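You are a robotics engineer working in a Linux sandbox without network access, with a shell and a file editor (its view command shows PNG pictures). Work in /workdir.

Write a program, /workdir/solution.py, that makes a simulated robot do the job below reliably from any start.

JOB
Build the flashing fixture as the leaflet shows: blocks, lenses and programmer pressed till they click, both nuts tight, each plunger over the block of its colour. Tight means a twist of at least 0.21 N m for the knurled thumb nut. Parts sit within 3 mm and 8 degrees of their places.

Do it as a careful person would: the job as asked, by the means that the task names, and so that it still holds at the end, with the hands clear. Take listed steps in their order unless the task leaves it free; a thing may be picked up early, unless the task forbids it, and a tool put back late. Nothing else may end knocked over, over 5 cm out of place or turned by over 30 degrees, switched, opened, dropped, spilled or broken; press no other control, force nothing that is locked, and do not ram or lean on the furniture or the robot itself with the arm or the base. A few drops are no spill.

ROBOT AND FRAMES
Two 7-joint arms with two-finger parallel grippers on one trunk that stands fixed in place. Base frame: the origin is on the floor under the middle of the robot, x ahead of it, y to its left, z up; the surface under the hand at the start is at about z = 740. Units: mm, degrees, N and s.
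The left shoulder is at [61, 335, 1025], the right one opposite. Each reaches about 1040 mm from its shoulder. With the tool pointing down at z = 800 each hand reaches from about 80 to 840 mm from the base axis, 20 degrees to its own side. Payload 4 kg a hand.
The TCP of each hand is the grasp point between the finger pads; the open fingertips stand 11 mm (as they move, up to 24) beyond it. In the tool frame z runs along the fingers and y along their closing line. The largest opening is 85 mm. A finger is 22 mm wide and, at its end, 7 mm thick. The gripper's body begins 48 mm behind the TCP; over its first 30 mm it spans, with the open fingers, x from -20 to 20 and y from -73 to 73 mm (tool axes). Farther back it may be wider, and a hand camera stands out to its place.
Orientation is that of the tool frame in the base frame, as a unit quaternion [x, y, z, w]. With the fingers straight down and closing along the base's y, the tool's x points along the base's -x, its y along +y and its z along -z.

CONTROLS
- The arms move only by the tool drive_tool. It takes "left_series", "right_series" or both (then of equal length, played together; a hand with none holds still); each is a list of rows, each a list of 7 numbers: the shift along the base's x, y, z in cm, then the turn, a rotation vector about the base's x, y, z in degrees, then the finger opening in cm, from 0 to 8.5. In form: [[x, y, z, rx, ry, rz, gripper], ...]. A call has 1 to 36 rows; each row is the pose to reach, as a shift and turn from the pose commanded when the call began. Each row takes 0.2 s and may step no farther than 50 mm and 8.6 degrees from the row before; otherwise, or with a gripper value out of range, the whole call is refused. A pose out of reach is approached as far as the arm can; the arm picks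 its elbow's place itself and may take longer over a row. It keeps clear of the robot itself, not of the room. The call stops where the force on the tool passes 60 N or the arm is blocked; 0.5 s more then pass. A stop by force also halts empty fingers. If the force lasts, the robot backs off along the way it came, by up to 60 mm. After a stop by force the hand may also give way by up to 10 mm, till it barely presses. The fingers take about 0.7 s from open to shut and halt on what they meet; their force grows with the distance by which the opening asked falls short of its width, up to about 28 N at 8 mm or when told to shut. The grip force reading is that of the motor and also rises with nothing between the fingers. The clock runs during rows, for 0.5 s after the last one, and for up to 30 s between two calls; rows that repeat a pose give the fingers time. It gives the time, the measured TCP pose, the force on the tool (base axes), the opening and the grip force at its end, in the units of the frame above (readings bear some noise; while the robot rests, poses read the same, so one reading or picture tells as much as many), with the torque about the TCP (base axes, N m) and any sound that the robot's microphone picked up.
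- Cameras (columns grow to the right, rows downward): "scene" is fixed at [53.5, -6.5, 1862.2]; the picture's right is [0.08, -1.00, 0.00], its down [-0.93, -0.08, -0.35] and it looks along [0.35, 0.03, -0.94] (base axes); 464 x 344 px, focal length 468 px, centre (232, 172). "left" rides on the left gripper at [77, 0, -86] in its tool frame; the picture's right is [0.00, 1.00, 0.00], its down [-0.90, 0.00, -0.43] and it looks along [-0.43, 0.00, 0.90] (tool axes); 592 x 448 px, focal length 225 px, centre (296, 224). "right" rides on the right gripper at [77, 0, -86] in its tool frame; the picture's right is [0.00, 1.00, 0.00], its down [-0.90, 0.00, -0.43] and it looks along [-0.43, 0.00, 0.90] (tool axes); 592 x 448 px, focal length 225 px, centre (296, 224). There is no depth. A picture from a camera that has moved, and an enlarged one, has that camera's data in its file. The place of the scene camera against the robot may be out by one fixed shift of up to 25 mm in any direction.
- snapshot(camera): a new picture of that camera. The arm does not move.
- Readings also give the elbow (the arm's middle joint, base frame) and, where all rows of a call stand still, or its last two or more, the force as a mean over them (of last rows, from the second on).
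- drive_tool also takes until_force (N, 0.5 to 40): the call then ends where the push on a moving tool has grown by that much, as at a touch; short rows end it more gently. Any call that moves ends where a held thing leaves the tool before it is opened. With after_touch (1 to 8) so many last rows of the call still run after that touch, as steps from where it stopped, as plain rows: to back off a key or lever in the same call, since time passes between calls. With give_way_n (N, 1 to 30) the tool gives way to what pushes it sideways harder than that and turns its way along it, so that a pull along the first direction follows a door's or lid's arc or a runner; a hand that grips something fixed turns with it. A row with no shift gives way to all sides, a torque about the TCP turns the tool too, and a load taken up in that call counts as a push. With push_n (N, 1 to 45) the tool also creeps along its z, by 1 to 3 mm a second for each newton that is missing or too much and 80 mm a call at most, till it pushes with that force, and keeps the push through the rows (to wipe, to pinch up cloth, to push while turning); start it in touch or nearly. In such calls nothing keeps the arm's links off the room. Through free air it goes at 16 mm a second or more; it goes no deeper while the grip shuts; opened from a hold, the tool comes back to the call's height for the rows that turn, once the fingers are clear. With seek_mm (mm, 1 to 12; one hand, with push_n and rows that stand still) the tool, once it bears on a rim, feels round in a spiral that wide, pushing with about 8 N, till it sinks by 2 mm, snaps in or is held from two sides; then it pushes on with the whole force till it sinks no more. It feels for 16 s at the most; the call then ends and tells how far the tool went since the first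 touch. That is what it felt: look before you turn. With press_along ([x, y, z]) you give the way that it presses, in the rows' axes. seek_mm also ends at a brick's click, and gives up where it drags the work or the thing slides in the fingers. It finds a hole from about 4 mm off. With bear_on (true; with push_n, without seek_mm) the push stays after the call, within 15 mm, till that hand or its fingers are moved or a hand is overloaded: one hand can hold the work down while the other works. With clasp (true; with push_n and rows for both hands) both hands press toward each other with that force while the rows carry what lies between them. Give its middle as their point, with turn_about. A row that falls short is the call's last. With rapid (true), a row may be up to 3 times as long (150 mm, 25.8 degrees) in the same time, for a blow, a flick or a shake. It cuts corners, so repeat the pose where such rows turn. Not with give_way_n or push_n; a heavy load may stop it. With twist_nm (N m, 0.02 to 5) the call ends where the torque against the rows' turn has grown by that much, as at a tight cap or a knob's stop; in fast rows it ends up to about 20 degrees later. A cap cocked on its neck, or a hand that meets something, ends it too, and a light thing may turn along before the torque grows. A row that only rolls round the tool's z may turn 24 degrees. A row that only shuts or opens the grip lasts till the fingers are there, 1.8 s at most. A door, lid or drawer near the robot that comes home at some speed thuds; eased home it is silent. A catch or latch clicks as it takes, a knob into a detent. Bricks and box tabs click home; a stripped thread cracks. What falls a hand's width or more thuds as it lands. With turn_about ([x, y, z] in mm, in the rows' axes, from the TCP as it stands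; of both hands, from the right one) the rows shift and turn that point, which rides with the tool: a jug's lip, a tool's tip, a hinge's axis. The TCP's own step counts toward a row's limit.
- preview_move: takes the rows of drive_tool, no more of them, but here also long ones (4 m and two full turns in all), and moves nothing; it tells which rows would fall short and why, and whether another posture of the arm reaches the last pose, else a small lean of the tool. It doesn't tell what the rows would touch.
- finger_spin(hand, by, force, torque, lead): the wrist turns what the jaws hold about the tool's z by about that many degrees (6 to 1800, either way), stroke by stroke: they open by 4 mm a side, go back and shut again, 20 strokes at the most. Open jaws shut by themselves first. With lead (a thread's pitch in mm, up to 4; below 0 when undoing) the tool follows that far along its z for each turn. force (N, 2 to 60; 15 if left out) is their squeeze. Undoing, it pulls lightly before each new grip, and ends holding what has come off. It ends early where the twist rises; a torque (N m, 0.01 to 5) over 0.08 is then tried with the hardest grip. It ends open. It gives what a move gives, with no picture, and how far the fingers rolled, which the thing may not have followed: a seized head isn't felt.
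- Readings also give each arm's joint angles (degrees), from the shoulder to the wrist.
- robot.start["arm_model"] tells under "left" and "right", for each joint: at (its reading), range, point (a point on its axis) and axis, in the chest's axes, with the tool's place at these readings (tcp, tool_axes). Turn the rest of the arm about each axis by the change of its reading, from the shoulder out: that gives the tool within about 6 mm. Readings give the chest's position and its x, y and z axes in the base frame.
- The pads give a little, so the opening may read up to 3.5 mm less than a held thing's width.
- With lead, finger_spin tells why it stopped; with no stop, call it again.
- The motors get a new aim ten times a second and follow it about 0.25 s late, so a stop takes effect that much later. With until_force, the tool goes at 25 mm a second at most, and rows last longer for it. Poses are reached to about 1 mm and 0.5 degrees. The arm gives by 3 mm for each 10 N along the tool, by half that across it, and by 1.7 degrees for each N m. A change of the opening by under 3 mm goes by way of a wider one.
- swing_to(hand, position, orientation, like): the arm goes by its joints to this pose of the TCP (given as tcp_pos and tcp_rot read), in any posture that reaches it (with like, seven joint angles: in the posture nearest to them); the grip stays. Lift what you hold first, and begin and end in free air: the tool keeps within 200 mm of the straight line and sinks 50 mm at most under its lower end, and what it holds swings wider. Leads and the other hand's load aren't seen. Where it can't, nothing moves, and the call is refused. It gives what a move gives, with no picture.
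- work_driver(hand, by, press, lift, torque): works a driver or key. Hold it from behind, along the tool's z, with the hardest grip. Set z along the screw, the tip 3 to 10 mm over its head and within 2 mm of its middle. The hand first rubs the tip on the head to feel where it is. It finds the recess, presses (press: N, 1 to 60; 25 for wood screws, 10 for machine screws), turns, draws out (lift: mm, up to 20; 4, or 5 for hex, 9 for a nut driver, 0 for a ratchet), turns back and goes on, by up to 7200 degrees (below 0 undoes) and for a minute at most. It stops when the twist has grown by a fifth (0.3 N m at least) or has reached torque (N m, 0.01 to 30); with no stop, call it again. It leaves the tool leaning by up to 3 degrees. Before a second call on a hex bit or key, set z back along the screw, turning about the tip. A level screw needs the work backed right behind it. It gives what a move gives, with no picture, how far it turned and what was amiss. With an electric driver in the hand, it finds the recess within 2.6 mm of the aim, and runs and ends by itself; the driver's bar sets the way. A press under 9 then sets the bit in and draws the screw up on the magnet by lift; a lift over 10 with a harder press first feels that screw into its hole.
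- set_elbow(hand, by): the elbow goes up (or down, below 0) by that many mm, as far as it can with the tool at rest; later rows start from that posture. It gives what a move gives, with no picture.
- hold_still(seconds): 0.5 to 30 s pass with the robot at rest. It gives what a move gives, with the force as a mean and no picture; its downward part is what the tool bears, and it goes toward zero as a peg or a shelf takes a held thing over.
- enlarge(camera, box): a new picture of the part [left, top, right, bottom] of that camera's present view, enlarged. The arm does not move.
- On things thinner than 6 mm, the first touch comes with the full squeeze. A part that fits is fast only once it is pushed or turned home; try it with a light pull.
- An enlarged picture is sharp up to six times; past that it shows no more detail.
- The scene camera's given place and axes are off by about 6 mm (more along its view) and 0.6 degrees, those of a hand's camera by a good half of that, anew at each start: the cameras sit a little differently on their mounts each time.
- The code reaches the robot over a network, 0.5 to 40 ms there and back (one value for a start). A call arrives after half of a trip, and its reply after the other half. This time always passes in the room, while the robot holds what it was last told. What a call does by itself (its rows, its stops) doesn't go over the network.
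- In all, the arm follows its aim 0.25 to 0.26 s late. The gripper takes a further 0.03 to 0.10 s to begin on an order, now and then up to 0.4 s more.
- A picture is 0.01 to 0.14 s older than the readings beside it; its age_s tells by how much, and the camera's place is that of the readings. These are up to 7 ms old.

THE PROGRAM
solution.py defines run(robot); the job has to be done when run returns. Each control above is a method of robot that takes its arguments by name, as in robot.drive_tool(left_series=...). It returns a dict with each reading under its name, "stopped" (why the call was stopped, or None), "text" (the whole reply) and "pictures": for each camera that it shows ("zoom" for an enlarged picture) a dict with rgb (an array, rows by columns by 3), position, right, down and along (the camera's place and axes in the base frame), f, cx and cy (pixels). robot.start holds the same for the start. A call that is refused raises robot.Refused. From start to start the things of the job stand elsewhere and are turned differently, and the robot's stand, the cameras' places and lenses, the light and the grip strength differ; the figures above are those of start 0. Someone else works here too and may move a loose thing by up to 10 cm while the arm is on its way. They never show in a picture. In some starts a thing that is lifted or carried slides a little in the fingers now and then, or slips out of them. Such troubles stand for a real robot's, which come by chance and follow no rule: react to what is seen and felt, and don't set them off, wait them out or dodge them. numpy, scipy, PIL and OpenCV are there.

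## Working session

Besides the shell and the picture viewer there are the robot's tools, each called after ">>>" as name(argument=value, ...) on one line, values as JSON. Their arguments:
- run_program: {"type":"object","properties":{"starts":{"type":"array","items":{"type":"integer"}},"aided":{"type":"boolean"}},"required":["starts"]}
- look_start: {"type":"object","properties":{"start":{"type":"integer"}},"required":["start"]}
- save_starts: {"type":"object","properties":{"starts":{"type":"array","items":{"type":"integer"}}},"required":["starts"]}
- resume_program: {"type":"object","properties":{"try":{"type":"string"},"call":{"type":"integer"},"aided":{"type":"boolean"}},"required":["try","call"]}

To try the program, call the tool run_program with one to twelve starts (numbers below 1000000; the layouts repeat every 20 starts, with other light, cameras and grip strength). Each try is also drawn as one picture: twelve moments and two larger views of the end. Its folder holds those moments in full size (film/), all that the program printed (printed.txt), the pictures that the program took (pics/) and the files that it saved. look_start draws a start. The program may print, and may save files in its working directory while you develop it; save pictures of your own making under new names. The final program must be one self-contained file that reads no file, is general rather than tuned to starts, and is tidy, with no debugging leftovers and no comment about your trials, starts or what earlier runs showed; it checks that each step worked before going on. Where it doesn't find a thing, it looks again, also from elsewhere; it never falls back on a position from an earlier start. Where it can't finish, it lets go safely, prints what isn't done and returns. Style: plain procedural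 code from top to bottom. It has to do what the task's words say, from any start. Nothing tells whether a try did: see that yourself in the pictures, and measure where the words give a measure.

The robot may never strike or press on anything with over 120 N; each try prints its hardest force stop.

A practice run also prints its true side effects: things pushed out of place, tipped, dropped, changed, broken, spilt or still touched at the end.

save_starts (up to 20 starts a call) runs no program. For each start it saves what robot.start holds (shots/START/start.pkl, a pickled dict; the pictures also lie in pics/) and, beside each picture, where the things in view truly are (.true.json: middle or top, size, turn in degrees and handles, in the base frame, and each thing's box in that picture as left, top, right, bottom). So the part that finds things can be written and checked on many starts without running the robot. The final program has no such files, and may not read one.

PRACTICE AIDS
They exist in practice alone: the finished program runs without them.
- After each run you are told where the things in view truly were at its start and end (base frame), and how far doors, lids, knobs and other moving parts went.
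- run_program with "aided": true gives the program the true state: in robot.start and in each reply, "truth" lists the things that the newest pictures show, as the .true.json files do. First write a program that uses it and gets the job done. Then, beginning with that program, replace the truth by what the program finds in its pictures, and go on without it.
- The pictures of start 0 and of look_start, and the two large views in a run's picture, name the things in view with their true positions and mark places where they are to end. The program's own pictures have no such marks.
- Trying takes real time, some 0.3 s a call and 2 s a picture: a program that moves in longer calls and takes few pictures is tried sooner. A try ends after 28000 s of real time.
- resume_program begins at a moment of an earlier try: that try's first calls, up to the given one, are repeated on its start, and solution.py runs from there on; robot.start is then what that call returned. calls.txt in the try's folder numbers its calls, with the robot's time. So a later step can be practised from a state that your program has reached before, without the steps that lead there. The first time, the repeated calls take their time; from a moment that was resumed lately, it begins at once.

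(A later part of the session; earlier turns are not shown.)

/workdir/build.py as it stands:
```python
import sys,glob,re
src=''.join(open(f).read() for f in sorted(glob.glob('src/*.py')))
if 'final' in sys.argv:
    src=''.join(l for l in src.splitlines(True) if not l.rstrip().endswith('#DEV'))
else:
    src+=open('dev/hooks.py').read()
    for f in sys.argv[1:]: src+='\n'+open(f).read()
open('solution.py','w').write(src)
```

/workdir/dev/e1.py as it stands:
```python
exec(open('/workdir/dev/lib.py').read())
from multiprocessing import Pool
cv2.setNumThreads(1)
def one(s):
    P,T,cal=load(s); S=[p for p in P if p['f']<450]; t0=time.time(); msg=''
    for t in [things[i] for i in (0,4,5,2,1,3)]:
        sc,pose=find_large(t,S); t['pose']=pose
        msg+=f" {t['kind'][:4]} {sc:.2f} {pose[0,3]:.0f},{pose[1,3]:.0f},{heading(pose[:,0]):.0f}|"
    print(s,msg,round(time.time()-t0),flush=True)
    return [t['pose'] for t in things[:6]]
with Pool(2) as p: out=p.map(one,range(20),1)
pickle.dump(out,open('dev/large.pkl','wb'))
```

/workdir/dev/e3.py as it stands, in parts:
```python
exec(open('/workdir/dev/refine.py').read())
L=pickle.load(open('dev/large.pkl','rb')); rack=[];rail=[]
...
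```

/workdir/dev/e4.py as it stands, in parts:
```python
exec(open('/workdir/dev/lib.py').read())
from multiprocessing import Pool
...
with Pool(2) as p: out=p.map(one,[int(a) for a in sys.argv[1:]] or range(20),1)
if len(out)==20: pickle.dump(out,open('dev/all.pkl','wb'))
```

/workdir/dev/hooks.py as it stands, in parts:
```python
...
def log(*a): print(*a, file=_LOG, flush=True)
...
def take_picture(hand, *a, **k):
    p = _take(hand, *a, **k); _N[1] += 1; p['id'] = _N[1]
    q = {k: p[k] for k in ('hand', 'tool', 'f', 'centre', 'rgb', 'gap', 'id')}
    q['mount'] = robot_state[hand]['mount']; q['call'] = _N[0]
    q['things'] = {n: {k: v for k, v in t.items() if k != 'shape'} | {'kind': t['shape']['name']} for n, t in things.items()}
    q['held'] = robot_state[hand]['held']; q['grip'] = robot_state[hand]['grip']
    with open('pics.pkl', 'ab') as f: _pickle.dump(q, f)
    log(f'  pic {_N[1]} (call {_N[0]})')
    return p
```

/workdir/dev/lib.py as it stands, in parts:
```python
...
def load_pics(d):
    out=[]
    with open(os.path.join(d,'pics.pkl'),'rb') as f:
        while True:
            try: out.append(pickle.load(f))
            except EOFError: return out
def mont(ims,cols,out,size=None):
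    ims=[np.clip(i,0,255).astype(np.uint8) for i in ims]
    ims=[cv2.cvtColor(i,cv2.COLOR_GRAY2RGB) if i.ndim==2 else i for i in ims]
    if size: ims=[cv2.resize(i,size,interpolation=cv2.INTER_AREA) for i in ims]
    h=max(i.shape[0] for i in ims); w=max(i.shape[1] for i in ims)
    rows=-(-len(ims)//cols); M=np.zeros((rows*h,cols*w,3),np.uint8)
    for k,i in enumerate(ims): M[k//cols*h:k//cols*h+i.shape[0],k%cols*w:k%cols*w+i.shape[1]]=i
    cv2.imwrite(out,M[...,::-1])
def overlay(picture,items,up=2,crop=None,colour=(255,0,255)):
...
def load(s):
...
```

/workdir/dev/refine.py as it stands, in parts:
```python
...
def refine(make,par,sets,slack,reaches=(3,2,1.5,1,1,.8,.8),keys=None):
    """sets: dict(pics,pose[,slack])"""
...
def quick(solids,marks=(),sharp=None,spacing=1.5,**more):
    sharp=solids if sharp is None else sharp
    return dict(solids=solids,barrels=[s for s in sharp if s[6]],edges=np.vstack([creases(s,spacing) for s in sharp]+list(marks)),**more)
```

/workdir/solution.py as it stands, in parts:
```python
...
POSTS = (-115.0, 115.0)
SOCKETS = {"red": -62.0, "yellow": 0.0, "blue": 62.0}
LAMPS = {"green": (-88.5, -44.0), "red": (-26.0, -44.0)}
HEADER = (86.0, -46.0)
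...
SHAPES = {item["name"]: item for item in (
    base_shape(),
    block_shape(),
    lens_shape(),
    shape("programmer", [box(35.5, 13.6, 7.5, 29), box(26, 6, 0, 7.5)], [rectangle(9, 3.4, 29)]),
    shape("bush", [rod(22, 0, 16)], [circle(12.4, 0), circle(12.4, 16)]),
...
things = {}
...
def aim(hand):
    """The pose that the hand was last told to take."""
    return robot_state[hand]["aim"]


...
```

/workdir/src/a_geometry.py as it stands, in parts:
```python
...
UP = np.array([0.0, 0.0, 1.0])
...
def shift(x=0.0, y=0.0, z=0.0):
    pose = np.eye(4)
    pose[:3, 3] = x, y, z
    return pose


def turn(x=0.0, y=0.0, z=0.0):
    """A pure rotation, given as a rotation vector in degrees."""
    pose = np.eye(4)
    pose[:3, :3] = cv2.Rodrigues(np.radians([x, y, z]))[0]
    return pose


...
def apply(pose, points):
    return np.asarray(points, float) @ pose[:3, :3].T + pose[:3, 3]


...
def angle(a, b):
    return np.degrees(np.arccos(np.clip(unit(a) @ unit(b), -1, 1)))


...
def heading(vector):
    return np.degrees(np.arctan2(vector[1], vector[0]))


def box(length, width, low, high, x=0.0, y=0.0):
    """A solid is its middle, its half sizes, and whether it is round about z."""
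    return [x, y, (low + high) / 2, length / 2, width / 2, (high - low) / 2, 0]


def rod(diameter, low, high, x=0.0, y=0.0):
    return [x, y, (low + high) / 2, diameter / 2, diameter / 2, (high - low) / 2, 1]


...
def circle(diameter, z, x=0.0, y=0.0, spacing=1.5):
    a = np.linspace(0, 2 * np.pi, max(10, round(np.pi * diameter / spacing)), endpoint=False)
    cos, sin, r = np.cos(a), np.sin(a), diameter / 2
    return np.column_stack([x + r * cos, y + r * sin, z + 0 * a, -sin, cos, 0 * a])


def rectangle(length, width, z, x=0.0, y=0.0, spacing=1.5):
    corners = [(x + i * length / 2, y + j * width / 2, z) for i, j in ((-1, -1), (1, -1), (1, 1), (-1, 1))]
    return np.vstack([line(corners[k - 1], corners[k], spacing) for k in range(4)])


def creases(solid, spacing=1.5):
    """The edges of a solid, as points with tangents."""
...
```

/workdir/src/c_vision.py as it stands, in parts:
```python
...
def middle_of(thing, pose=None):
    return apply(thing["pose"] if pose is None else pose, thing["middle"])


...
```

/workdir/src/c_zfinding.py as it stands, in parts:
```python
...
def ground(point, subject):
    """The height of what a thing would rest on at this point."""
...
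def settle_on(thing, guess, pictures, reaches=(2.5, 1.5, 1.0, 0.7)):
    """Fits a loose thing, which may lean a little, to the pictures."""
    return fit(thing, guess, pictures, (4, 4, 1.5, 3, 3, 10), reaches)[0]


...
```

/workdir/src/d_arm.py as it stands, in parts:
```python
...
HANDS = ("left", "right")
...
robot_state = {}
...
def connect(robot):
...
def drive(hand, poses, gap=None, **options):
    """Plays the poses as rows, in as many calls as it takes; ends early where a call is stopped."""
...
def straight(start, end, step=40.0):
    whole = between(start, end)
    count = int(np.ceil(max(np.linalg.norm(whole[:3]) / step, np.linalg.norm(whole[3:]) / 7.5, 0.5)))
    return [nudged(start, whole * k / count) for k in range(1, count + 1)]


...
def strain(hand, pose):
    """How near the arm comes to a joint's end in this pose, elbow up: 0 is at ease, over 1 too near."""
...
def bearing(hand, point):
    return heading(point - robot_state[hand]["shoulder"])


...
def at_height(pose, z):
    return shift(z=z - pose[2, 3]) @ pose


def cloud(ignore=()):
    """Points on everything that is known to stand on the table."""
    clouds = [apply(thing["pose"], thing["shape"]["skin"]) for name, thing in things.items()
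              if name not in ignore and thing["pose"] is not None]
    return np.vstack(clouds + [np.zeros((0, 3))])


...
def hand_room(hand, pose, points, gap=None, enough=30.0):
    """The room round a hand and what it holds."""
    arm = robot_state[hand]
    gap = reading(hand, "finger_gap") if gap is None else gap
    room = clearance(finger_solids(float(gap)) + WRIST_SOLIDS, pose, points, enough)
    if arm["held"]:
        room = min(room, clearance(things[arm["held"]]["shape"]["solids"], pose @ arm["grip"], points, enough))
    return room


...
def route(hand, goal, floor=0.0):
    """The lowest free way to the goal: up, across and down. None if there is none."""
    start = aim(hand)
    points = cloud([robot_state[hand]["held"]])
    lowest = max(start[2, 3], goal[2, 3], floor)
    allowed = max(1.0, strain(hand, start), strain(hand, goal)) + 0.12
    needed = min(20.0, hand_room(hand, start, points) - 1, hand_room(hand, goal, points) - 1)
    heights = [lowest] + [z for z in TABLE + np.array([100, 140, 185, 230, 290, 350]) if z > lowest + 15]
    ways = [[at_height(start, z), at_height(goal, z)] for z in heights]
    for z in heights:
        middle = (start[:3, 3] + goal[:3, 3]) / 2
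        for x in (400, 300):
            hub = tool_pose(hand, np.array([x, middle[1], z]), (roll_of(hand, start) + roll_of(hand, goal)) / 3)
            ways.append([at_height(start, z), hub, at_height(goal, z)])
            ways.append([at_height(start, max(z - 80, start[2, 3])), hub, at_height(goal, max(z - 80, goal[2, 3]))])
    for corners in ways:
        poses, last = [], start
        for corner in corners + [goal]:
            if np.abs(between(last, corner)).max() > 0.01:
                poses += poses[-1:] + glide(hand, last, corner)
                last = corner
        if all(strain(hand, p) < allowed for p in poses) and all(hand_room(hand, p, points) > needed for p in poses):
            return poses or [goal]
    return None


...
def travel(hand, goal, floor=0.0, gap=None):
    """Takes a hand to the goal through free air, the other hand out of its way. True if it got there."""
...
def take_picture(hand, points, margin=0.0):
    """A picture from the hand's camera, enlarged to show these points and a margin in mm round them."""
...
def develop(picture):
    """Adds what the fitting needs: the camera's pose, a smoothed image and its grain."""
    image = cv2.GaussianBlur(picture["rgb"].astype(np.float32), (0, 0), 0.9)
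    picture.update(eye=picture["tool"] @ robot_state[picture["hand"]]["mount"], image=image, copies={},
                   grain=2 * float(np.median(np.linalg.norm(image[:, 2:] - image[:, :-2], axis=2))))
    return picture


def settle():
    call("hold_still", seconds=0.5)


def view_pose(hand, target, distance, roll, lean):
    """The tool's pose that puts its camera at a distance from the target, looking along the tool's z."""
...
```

```bash
cd /workdir; python3 - <<'EOF'
s=open('/workdir/src/d_arm.py').read()
s=s.replace('''def cloud(ignore=()):
    """Points on everything that is known to stand on the table."""
    clouds = [apply(thing["pose"], thing["shape"]["skin"]) for name, thing in things.items()
              if name not in ignore and thing["pose"] is not None]
''','''def cloud(*ignore):
    """Points on everything that is known to stand on the table."""
    clouds = [apply(thing["pose"], thing["skin"]) for thing in things
              if thing["pose"] is not None and all(thing is not other for other in ignore)]
''').replace('cloud([robot_state[hand]["held"]])','cloud(robot_state[hand]["held"])').replace('things[arm["held"]]["shape"]["solids"]','arm["held"]["solids"]')
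open('/workdir/src/d_arm.py','w').write(s)
s=open('/workdir/dev/hooks.py').read()
s=s.replace('''    q['things'] = {n: {k: v for k, v in t.items() if k != 'shape'} | {'kind': t['shape']['name']} for n, t in things.items()}
    q['held'] = robot_state[hand]['held']; q['grip'] = robot_state[hand]['grip']''','''    q['poses'] = [t['pose'] for t in things]; q['grey'] = robot_state[hand].get('grey')
    q['held'] = next((i for i, t in enumerate(things) if t is robot_state[hand]['held']), None); q['grip'] = robot_state[hand]['grip']''')
open('/workdir/dev/hooks.py','w').write(s)
EOF
export OMP_NUM_THREADS=1 OPENBLAS_NUM_THREADS=1; python3 dev/e4.py | sed 's/np.float64//g' | cut -c1-250
python3 - <<'EOF'
exec(open('/workdir/dev/lib.py').read())
A=pickle.load(open('dev/all.pkl','rb')); known={}
for s in range(20):
    P,T,cal=load(s)
    known[s]=dict(poses=[None if p is None else p.round(5).tolist() for p in A[s]],**{h:dict(mount=robot_state[h]['mount'].round(6).tolist(),grey=robot_state[h]['grey'].tolist()) for h in HANDS},key=[T[0]['centre'][:2],T[3]['centre'][:2]])
open('dev/known.py','w').write('KNOWN='+repr(known)+'''
def recall(robot):
    T=robot.start['truth']
    k=[k for k in KNOWN.values() if k['key']==[T[0]['centre'][:2],T[3]['centre'][:2]]][0]
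    for t,p in zip(things,k['poses']): t['pose']=None if p is None else np.array(p)
    for h in HANDS: robot_state[h].update(mount=np.array(k[h]['mount']),grey=np.float32(k[h]['grey']))
''')
EOF
```

```text
0 19s red plunger 0.59 [ 0.6 -0.5  0. ] blue plunger 0.52 [2.  3.5 3.1] MISSING dark sleeve FALSE [((0.52), 'bush', array([544., -62.])), ((0.5), 'bush', array([544., -63.]))]
1 27s red plunger 0.60 [-0.  -0.7  0.1] blue plunger 0.46 [ 2.6 -0.5 -3.7] FALSE [((0.54), 'programmer', array([729., 739.])), ((0.49), 'lens', array([340., -55.]))]
2 16s MISSING yellow plunger blue plunger 0.65 [2.4 0.2 0.9] FALSE [((0.56), 'nut', array([ 658., -275.])), ((0.53), 'lens', array([ 299., -298.]))]
3 21s red plunger 0.58 [ 1.1 -0.   0.4] yellow plunger 0.59 [ 1.8 -0.6  0.6] FALSE [((0.53), 'bush', array([617.,  82.])), ((0.53), 'bush', array([617.,  82.]))]
4 20s blue plunger 0.54 [ 0.7 -1.   4.2] FALSE [((0.72), 'programmer', array([289., 500.])), ((0.67), 'programmer', array([289., 499.]))]
5 21s red plunger 0.58 [1.6 0.9 1. ] yellow plunger 0.48 [1.2 1.7 0.6] blue plunger 0.56 [-1.2  0.1  1.6] white nut 0.58 [-0.9  0.3  0.6] FALSE [((0.52), 'plunger', array([ 276., -240.])), ((0.47), 'programmer', array([717., 730.]))]
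6 26s red plunger 0.47 [-1.4 -2.3  2.8] yellow plunger 0.48 [ 0.2 -0.2  0.6] blue plunger 0.54 [ 1.1 -0.7  0.6] white ring 0.52 [ 1.  -1.  -0.6] FALSE [((0.66), 'programmer', array([289., 499.])), ((0.65), 'programmer', array([289., 475.]))]
7 21s MISSING red plunger yellow plunger 0.53 [ 0.7  0.6 -2.3] white ring 0.60 [ 0.2 -0.2 -0.5] white ring 0.58 [-0.1  1.1 -0.1] FALSE [((0.55), 'bush', array([579., -84.])), ((0.52), 'bush', array([579., -84.]))]
8 21s red plunger 0.59 [2.3 0.2 1. ] MISSING yellow plunger blue plunger 0.50 [0.7 1.8 0.7] FALSE [((0.57), 'nut', array([732., 443.])), ((0.54), 'programmer', array([772., 730.]))]
9 22s orange programmer 0.46 [0. 0. 0.] red plunger 0.64 [2.2 0.1 0.4] yellow plunger 0.55 [ 1.  -0.6  0.4] FALSE [((0.47), 'lens', array([329., 129.])), ((0.45), 'lens', array([331., 128.]))]
10 20s orange programmer 0.53 [0. 0. 0.] MISSING red plunger yellow plunger 0.53 [0.4 1.6 0.7] MISSING blue plunger FALSE [((0.61), 'lens', array([309., -53.])), ((0.51), 'programmer', array([698., 740.]))]
11 22s blue plunger 0.54 [-1.1  0.   3.2] FALSE [((0.6), 'programmer', array([ 289., -186.])), ((0.58), 'programmer', array([ 288., -186.]))]
12 26s MISSING yellow block yellow plunger 0.51 [-0.7  1.7  0.3] FALSE [((0.51), 'bush', array([594.,   1.])), ((0.51), 'bush', array([981., 740.]))]
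13 24s orange programmer 0.47 [0. 0. 0.] MISSING blue block yellow plunger 0.55 [1.3 0.4 0.1] blue plunger 0.51 [-0.6  0.   2.9] FALSE [((0.59), 'lens', array([ 721., -172.])), ((0.58), 'lens', array([ 721., -171.]))]
14 19s red plunger 0.55 [0.7 0.1 1.1] yellow plunger 0.52 [-0.4  1.6  0.3] FALSE [((0.49), 'plunger', array([ 281., -175.])), ((0.48), 'lens', array([ 626., -261.]))]
15 27s red plunger 0.59 [-1.5  0.2  0.5] blue plunger 0.56 [-0.2  0.9  1.1] FALSE [((0.72), 'programmer', array([759., 791.])), ((0.65), 'programmer', array([289., 497.]))]
16 20s yellow plunger 0.52 [-0.3  0.1 -0.9] FALSE [((0.59), 'programmer', array([289., 476.])), ((0.58), 'nut', array([398., 487.]))]
18 19s red plunger 0.55 [-0.1  0.   0.9] yellow plunger 0.43 [-2.7  1.3 -3.7] blue plunger 0.52 [-1.6  0.1  2.6] FALSE [((0.57), 'sleeve', array([1009.,  583.])), ((0.52), 'bush', array([1015.,  586.]))]
17 22s red plunger 0.54 [-0.6  0.4  0.3] yellow plunger 0.58 [-0.8 -0.7  0.8] MISSING blue plunger FALSE [((0.52), 'bush', array([1021.,  629.])), ((0.51), 'bush', array([287.,  70.]))]
19 21s red plunger 0.60 [ 0.6 -0.9  0.1] yellow plunger 0.65 [ 0.5 -1.3  2.9] FALSE [((0.5), 'lens', array([ 308., -439.])), ((0.47), 'plunger', array([ 352., -276.]))]
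```

```bash
cd /workdir; cat > dev/t_close.py <<'EOF'
def run(robot):
    connect(robot); recall(robot)
    for hand in HANDS:
        drive(hand,straight(aim(hand),at_height(aim(hand),1060)))
    done={}
    order=sorted([t for t in things[4:] if t['pose'] is not None],key=lambda t:-middle_of(t)[1])
    for t in order:
        if done.get(t['kind'],0)>=(2 if t['kind']=='plunger' else 1): continue
        done[t['kind']]=done.get(t['kind'],0)+1
        c=middle_of(t); hand='left' if c[1]>50 else 'right'; pts=cloud(); n=0
        out=turn(z=bearing(hand,c))
        for roll,lean in ((0,(0,0,0)),(-70,(-40,0,0)),(70,(40,0,0)),(0,(0,-45,0)),(0,(0,35,0)),(70,(-40,0,0))):
            pose=view_pose(hand,c,175,roll,out[:3,:3]@lean)
            if n<4 and strain(hand,pose)<.95 and hand_room(hand,pose,pts)>15 and travel(hand,pose):
                settle(); p=take_picture(hand,c,min(t['radius'],80)+6); n+=1; log('SUBJECT',p['id'],things.index(t) if 0 else [i for i,x in enumerate(things) if x is t][0])
    base=things[0]
    for local in ((*LAMPS['red'],30),(*HEADER,28),(0,0,28),(115,0,105)):
        c=apply(base['pose'],local); hand='right'; pts=cloud(); out=turn(z=bearing(hand,c)); n=0
        for roll,lean in ((0,(0,-45,0)),(-70,(-45,0,0)),(70,(45,0,0))):
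            pose=view_pose(hand,c,175,roll,out[:3,:3]@lean)
            if n<2 and strain(hand,pose)<.95 and hand_room(hand,pose,pts)>15 and travel(hand,pose):
                settle(); p=take_picture(hand,c,22); n+=1; log('SUBJECT',p['id'],0)
EOF
python3 build.py dev/known.py dev/t_close.py
```

```text
(no output)
```

>>> run_program(starts=[3,16], aided=true)

```text
start 3: the program ran to its end; ended at 203 s after 119 calls; force stops 0; side effects: none; picture: runs/012_start3/film.png
truly, at the start (base frame, mm): blue fixture base middle [490.0, 30.0, 798.0], turned -90.0 degrees; brown nest plate middle [455.0, 387.0, 760.0], turned 0.0 degrees; silver bridge bar middle [455.0, 317.0, 761.0], turned 0.0 degrees; short brass bush middle [300.0, 125.0, 748.0], turned -8.0 degrees; long black sleeve middle [608.0, 193.0, 760.0], turned 162.0 degrees; short brass bush middle [600.0, 135.0, 748.0], turned -133.0 degrees; long black sleeve middle [466.0, 500.0, 760.0], turned -127.0 degrees; white nest ring middle [351.0, 72.0, 748.0], turned 89.0 degrees; red plunger middle [649.0, -214.0, 748.0], turned 144.0 degrees; white nest ring middle [496.0, -341.0, 752.0], turned -71.0 degrees; yellow plunger middle [607.0, 67.0, 748.0], turned 151.0 degrees; white nest ring middle [318.0, -60.0, 748.0], turned -11.0 degrees; blue plunger middle [386.0, 7.0, 748.0], turned -84.0 degrees; knurled thumb nut middle [392.0, -473.0, 747.0], turned 20.0 degrees; knurled thumb nut middle [362.0, -416.0, 747.0], turned -15.0 degrees; red probe block middle [623.0, -443.0, 752.0], turned 166.0 degrees
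truly, at the end (base frame, mm): blue fixture base middle [490.0, 30.0, 798.0], turned -90.0 degrees; brown nest plate middle [455.0, 387.0, 760.0], turned 0.0 degrees; silver bridge bar middle [455.0, 317.0, 761.0], turned 0.0 degrees; short brass bush middle [300.0, 125.0, 748.0], turned -8.0 degrees; long black sleeve middle [608.0, 193.0, 760.0], turned 162.0 degrees; short brass bush middle [600.0, 135.0, 748.0], turned -133.0 degrees; long black sleeve middle [466.0, 500.0, 760.0], turned -127.0 degrees; white nest ring middle [351.0, 72.0, 748.0], turned 89.0 degrees; red plunger middle [649.0, -214.0, 748.0], turned 144.0 degrees; white nest ring middle [496.0, -341.0, 752.0], turned -71.0 degrees; yellow plunger middle [607.0, 67.0, 748.0], turned 151.0 degrees; white nest ring middle [318.0, -60.0, 748.0], turned -11.0 degrees; blue plunger middle [386.0, 7.0, 748.0], turned -84.0 degrees; knurled thumb nut middle [392.0, -473.0, 747.0], turned 20.0 degrees; knurled thumb nut middle [362.0, -416.0, 747.0], turned -15.0 degrees; red probe block middle [623.0, -443.0, 752.0], turned 166.0 degrees

start 16: the program ran to its end; ended at 189 s after 117 calls; force stops 0; side effects: none; picture: runs/012_start16/film.png
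truly, at the start (base frame, mm): blue fixture base middle [540.0, 180.0, 798.0], turned -90.0 degrees; brown nest plate middle [517.0, 559.0, 760.0], turned 1.0 degrees; silver bridge bar middle [519.0, 489.0, 761.0], turned 1.0 degrees; short brass bush middle [660.0, 421.0, 752.0], turned 85.0 degrees; long black sleeve middle [380.0, 281.0, 760.0], turned -78.0 degrees; short brass bush middle [674.0, 253.0, 748.0], turned 148.0 degrees; long black sleeve middle [507.0, 430.0, 764.0], turned -31.0 degrees; white nest ring middle [647.0, 79.0, 748.0], turned -175.0 degrees; red plunger middle [567.0, -244.0, 754.0], turned 45.0 degrees; white nest ring middle [352.0, 56.0, 748.0], turned -135.0 degrees; yellow plunger middle [655.0, -127.0, 758.0], turned 102.0 degrees; white nest ring middle [440.0, -312.0, 748.0], turned 166.0 degrees; blue plunger middle [676.0, -278.0, 748.0], turned 70.0 degrees; knurled thumb nut middle [516.0, -279.0, 747.0], turned 95.0 degrees; knurled thumb nut middle [348.0, 205.0, 747.0], turned 13.0 degrees; red probe block middle [397.0, 177.0, 752.0], turned -157.0 degrees
truly, at the end (base frame, mm): blue fixture base middle [540.0, 180.0, 798.0], turned -90.0 degrees; brown nest plate middle [517.0, 559.0, 760.0], turned 1.0 degrees; silver bridge bar middle [519.0, 489.0, 761.0], turned 1.0 degrees; short brass bush middle [660.0, 421.0, 752.0], turned 85.0 degrees; long black sleeve middle [380.0, 281.0, 760.0], turned -78.0 degrees; short brass bush middle [674.0, 253.0, 748.0], turned 148.0 degrees; long black sleeve middle [507.0, 430.0, 764.0], turned -31.0 degrees; white nest ring middle [647.0, 79.0, 748.0], turned -175.0 degrees; red plunger middle [567.0, -244.0, 754.0], turned 45.0 degrees; white nest ring middle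 [352.0, 56.0, 748.0], turned -135.0 degrees; yellow plunger middle [655.0, -127.0, 758.0], turned 102.0 degrees; white nest ring middle [440.0, -312.0, 748.0], turned 166.0 degrees; blue plunger middle [676.0, -278.0, 748.0], turned 70.0 degrees; knurled thumb nut middle [516.0, -279.0, 747.0], turned 95.0 degrees; knurled thumb nut middle [348.0, 205.0, 747.0], turned 13.0 degrees; red probe block middle [397.0, 177.0, 752.0], turned -157.0 degrees
```

```bash
cd /workdir; cat >> dev/lib.py <<'EOF'
def load_run(d):
    P=load_pics(d)
    things[:] = [dict(SHAPES[kind], kind=kind, paint=paint, pose=None, fitted=False) for kind, paint in KIT]
    for p in P:
        robot_state[p['hand']]=dict(mount=p['mount'],grey=p['grey'],held=None); develop(p)
    return P
def subjects(d):
    P=load_run(d); out={}
    for l in open(d+'/log.txt'):
        if l.startswith('SUBJECT'): _,i,k=l.split(); out.setdefault(int(k),[]).append(P[int(i)-1])
    return out
def restore(p):
    for t,q in zip(things,p['poses']): t['pose']=q
EOF
python3 - <<'EOF'
exec(open('/workdir/dev/lib.py').read())
S=subjects('runs/012_start3'); ims=[]
for k,ps in S.items():
    if things[k]['kind'] in ('plunger','nut','programmer','lens','ring','block','bush'):
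        if things[k]['kind']=='plunger' and any(things[j]['kind']=='plunger' and j<k for j in S): continue
        restore(ps[0]); t=things[k]; t['pose']=settle_on(t,t['pose'],ps)
        ims+=[overlay(p,[(t,t['pose'])],1,400) for p in ps[1:4]]
ims+=[p['rgb'][24:424,96:496] for p in S[0][::2]]
mont(ims,5,'a.png')
EOF
```

```text
(no output)
```

View /workdir/a.png

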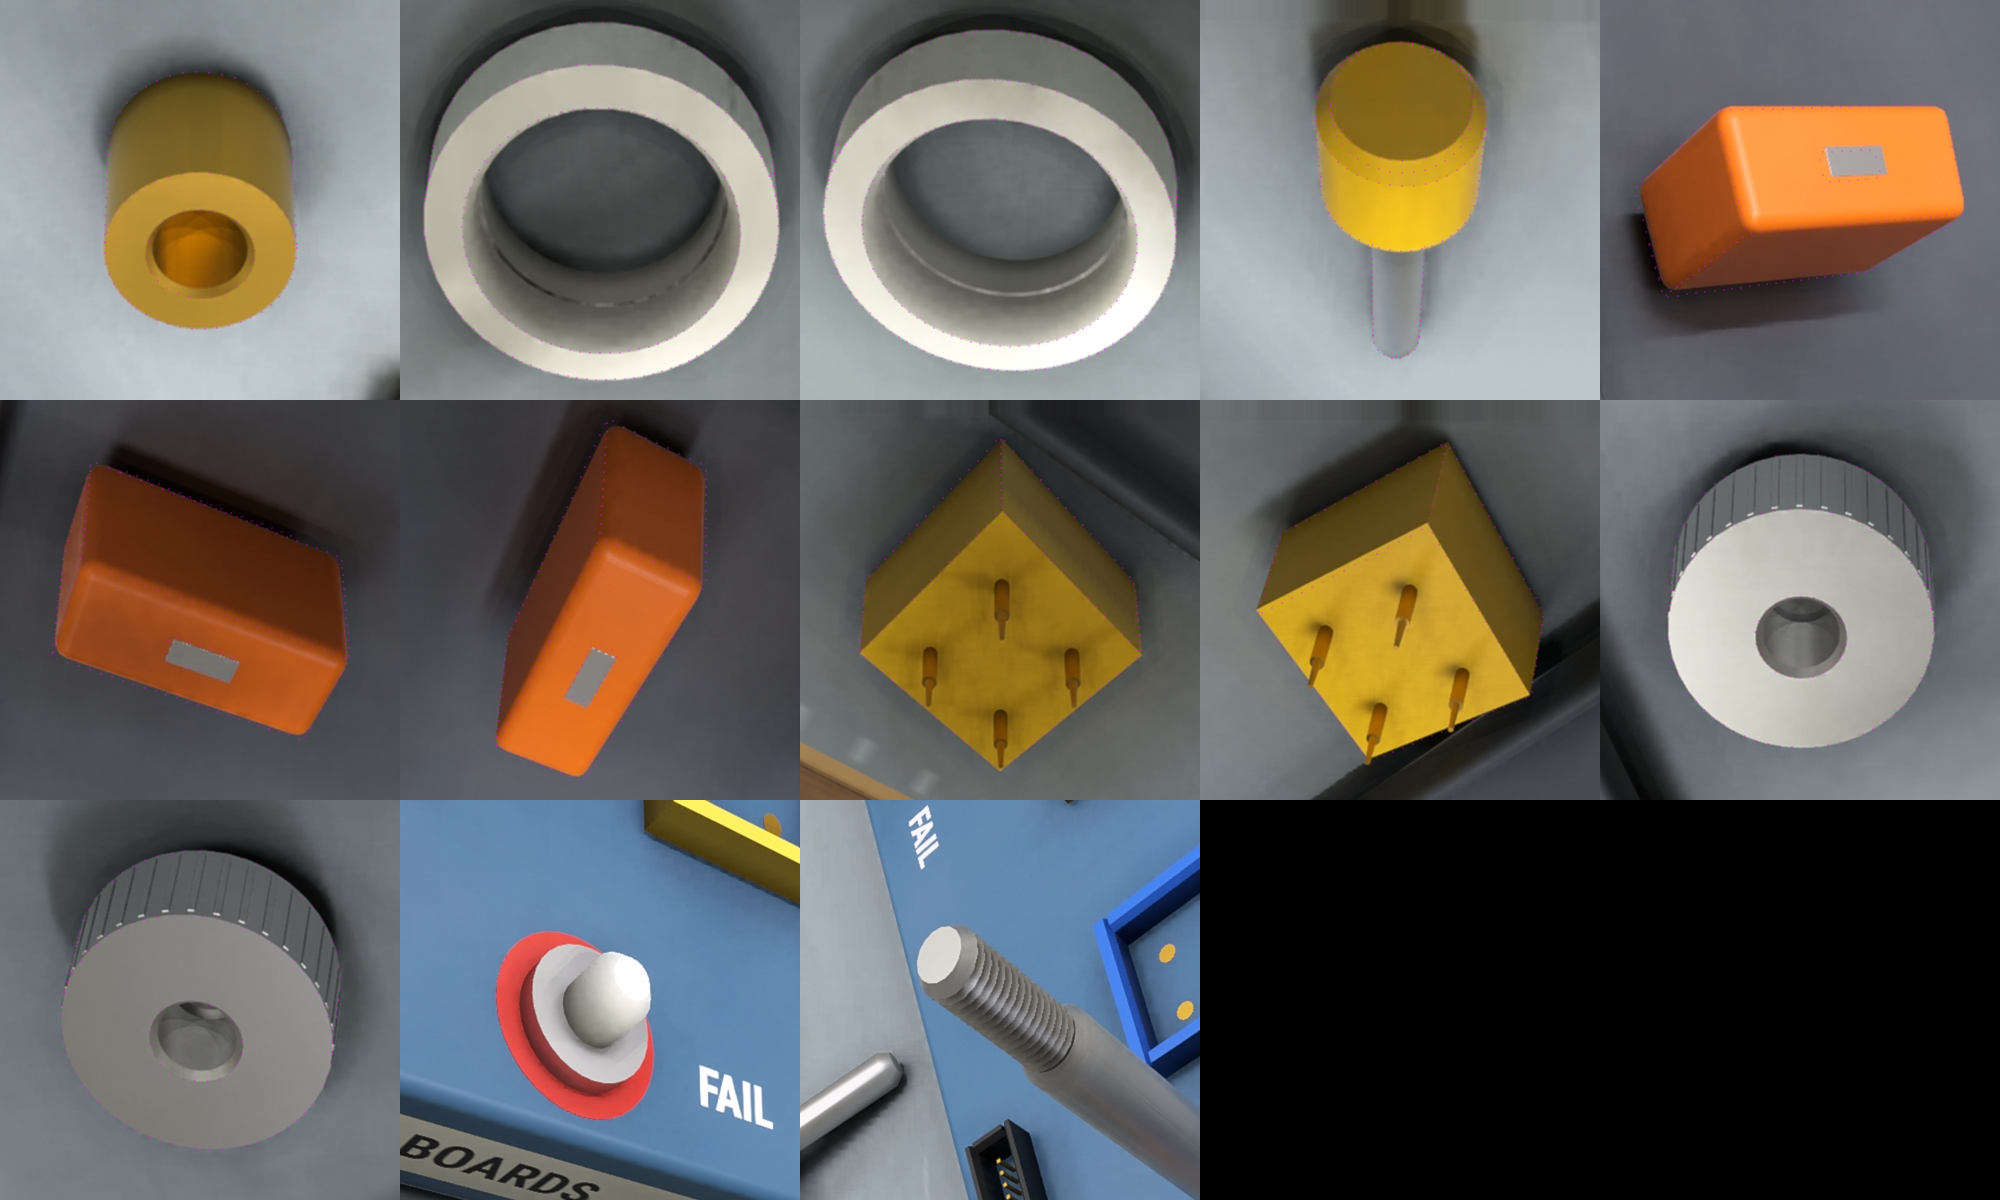

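```bash
cd /workdir; cat > dev/e5.py <<'EOF'
exec(open('/workdir/dev/refine.py').read())
sets={}
for d in ('runs/012_start3','runs/012_start16'):
    for k,ps in subjects(d).items():
        if k==0: continue
        restore(ps[0]); t=things[k]; pose=settle_on(t,t['pose'],ps); g=ground(pose[:3,3],t)
        if t['kind'] not in ('plunger',):
            z=756 if t['kind'] in ('plate','bar') else g
            print(t['kind'],len(ps),round(pose[2,3]-z,2),round(angle(pose[:3,2],UP),2),end=' | ')
            pose=shift(*pose[:2,3],z)@turn(z=heading(pose[:,0]))
        sets.setdefault(t['kind'],[]).append(dict(pics=ps,pose=pose))
print()
for t in things: t['pose']=None
sl=(3,3,.05,.05,.05,3); R=(1,.8,.6,.5,.4,.4)
M={}
M['bush']=(lambda q:quick([rod(q['D'],0,q['h'])],[circle(q['d'],q['h'])]),dict(D=22,h=16,d=12.4))
M['sleeve']=(M['bush'][0],dict(D=20,h=40,d=12.4))
M['ring']=(lambda q:quick([rod(q['D'],q['f'],q['h'])],[circle(q['d'],q['h']),circle(q['d2'],0)]),dict(D=48,f=7,h=16,d=37.7,d2=33))
M['nut']=(lambda q:quick([rod(q['D'],q['f'],q['h'])],[circle(q['d'],q['h'])]),dict(D=30,f=4,h=15,d=10.3))
M['block']=(lambda q:quick([box(q['D'],q['D'],q['f'],q['h'])]),dict(D=24,f=0,h=15))
M['programmer']=(lambda q:quick([box(q['L'],q['W'],q['f'],q['h'])],[rectangle(q['l'],q['w'],q['h2'])]),dict(L=35.5,W=13.6,f=7.5,h=29.5,l=9,w=3.4,h2=30.2))
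def lens(q):
    s=quick([rod(q['D'],0,q['c'])],[circle(q['D'],0)],[],dome=(q['r'],q['c'])); s['barrels']=s['solids'][:1]; s['solids']=s['solids']+[rod(13,9,13.5)]; return s
M['lens']=(lens,dict(D=16,c=9,r=8))
st=lambda q:quick([box(q['L'],q['W'],q['f'],q['h'])],[circle(q['d'],q['h'],x) for x in POSTS]+[circle(q['e'],q['h'],x) for x in SOCKETS.values()],spacing=4)
M['plate']=(st,dict(L=260,W=54,f=0,h=8,d=11,e=40.8)); M['bar']=(st,dict(L=260,W=28,f=0,h=10,d=11,e=9))
def pl(q):
    s=quick([rod(q['D'],0,q['h']),rod(q['d'],q['l'],0)],[circle(q['t'],q['H'])],dome=(q['r'],q['l'])); 
    s['edges']=np.vstack([creases(s['solids'][0]),circle(q['t'],q['H']),circle(q['t2'],q['l2'])]); del s['dome']; return s
M['plunger']=(pl,dict(D=22,h=12,d=7.6,l=-35,t=18,H=14,r=3,t2=4,l2=-38))
ims=[]
for k,(mk,par) in M.items():
    print(k,end=' '); par=refine(mk,par,sets[k],(3,3,3,5,5,5) if k=='plunger' else sl,R)
    if k in ('plunger','lens','programmer'):
        for S in sets[k][-2:]: ims+=[overlay(p,[(mk(par),S['pose'])],2,760)[::1,::1] for p in S['pics'][:3]][:3 if k=='plunger' else 1 if k=='programmer' else 2]
mont(ims[:12],4,'a.png',(480,480))
EOF
python3 dev/e5.py
```

```text
sleeve 4 -0.03 0.15 | plate 4 -0.06 0.04 | bar 4 -0.28 0.21 | bush 2 -0.04 0.14 | ring 3 -0.49 0.13 | lens 1 -2.4 1.63 | programmer 4 -0.15 0.9 | block 3 0.28 0.95 | nut 3 -0.3 0.09 | plate 4 -0.22 0.16 | bar 3 0.34 0.47 | sleeve 3 0.01 0.16 | bush 2 0.22 0.34 | nut 4 -0.03 0.08 | block 4 0.52 0.42 | lens 3 -0.67 2.12 | ring 1 -0.2 0.08 | programmer 3 0.42 0.66 | 
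bush 0.49 {'D': 21.97, 'h': 16.05, 'd': 12.48}
sleeve 0.61 {'D': 19.89, 'h': 39.96, 'd': 12.46}
ring 0.29 {'D': 48.08, 'f': 6.47, 'h': 15.54, 'd': 37.73, 'd2': 33.0}
nut 0.55 {'D': 30.0, 'f': 4.79, 'h': 14.84, 'd': 10.32}
block 0.71 {'D': 23.97, 'f': 0.97, 'h': 15.37}
programmer 1.27 {'L': 35.13, 'W': 13.6, 'f': 8.12, 'h': 28.92, 'l': 9.0, 'w': 3.42, 'h2': 30.07}
lens 0.72 {'D': 15.86, 'c': 8.25, 'r': 7.97}
plate 0.26 {'L': 259.93, 'W': 53.68, 'f': 0.3, 'h': 7.87, 'd': 10.89, 'e': 40.79}
bar 0.28 {'L': 259.54, 'W': 28.35, 'f': -0.1, 'h': 9.9, 'd': 10.74, 'e': 8.67}
plunger 0.41 {'D': 21.97, 'h': 12.05, 'd': 8.02, 'l': -35.0, 't': 18.01, 'H': 14.04, 'r': 3.0, 't2': 5.15, 'l2': -38.04}
```

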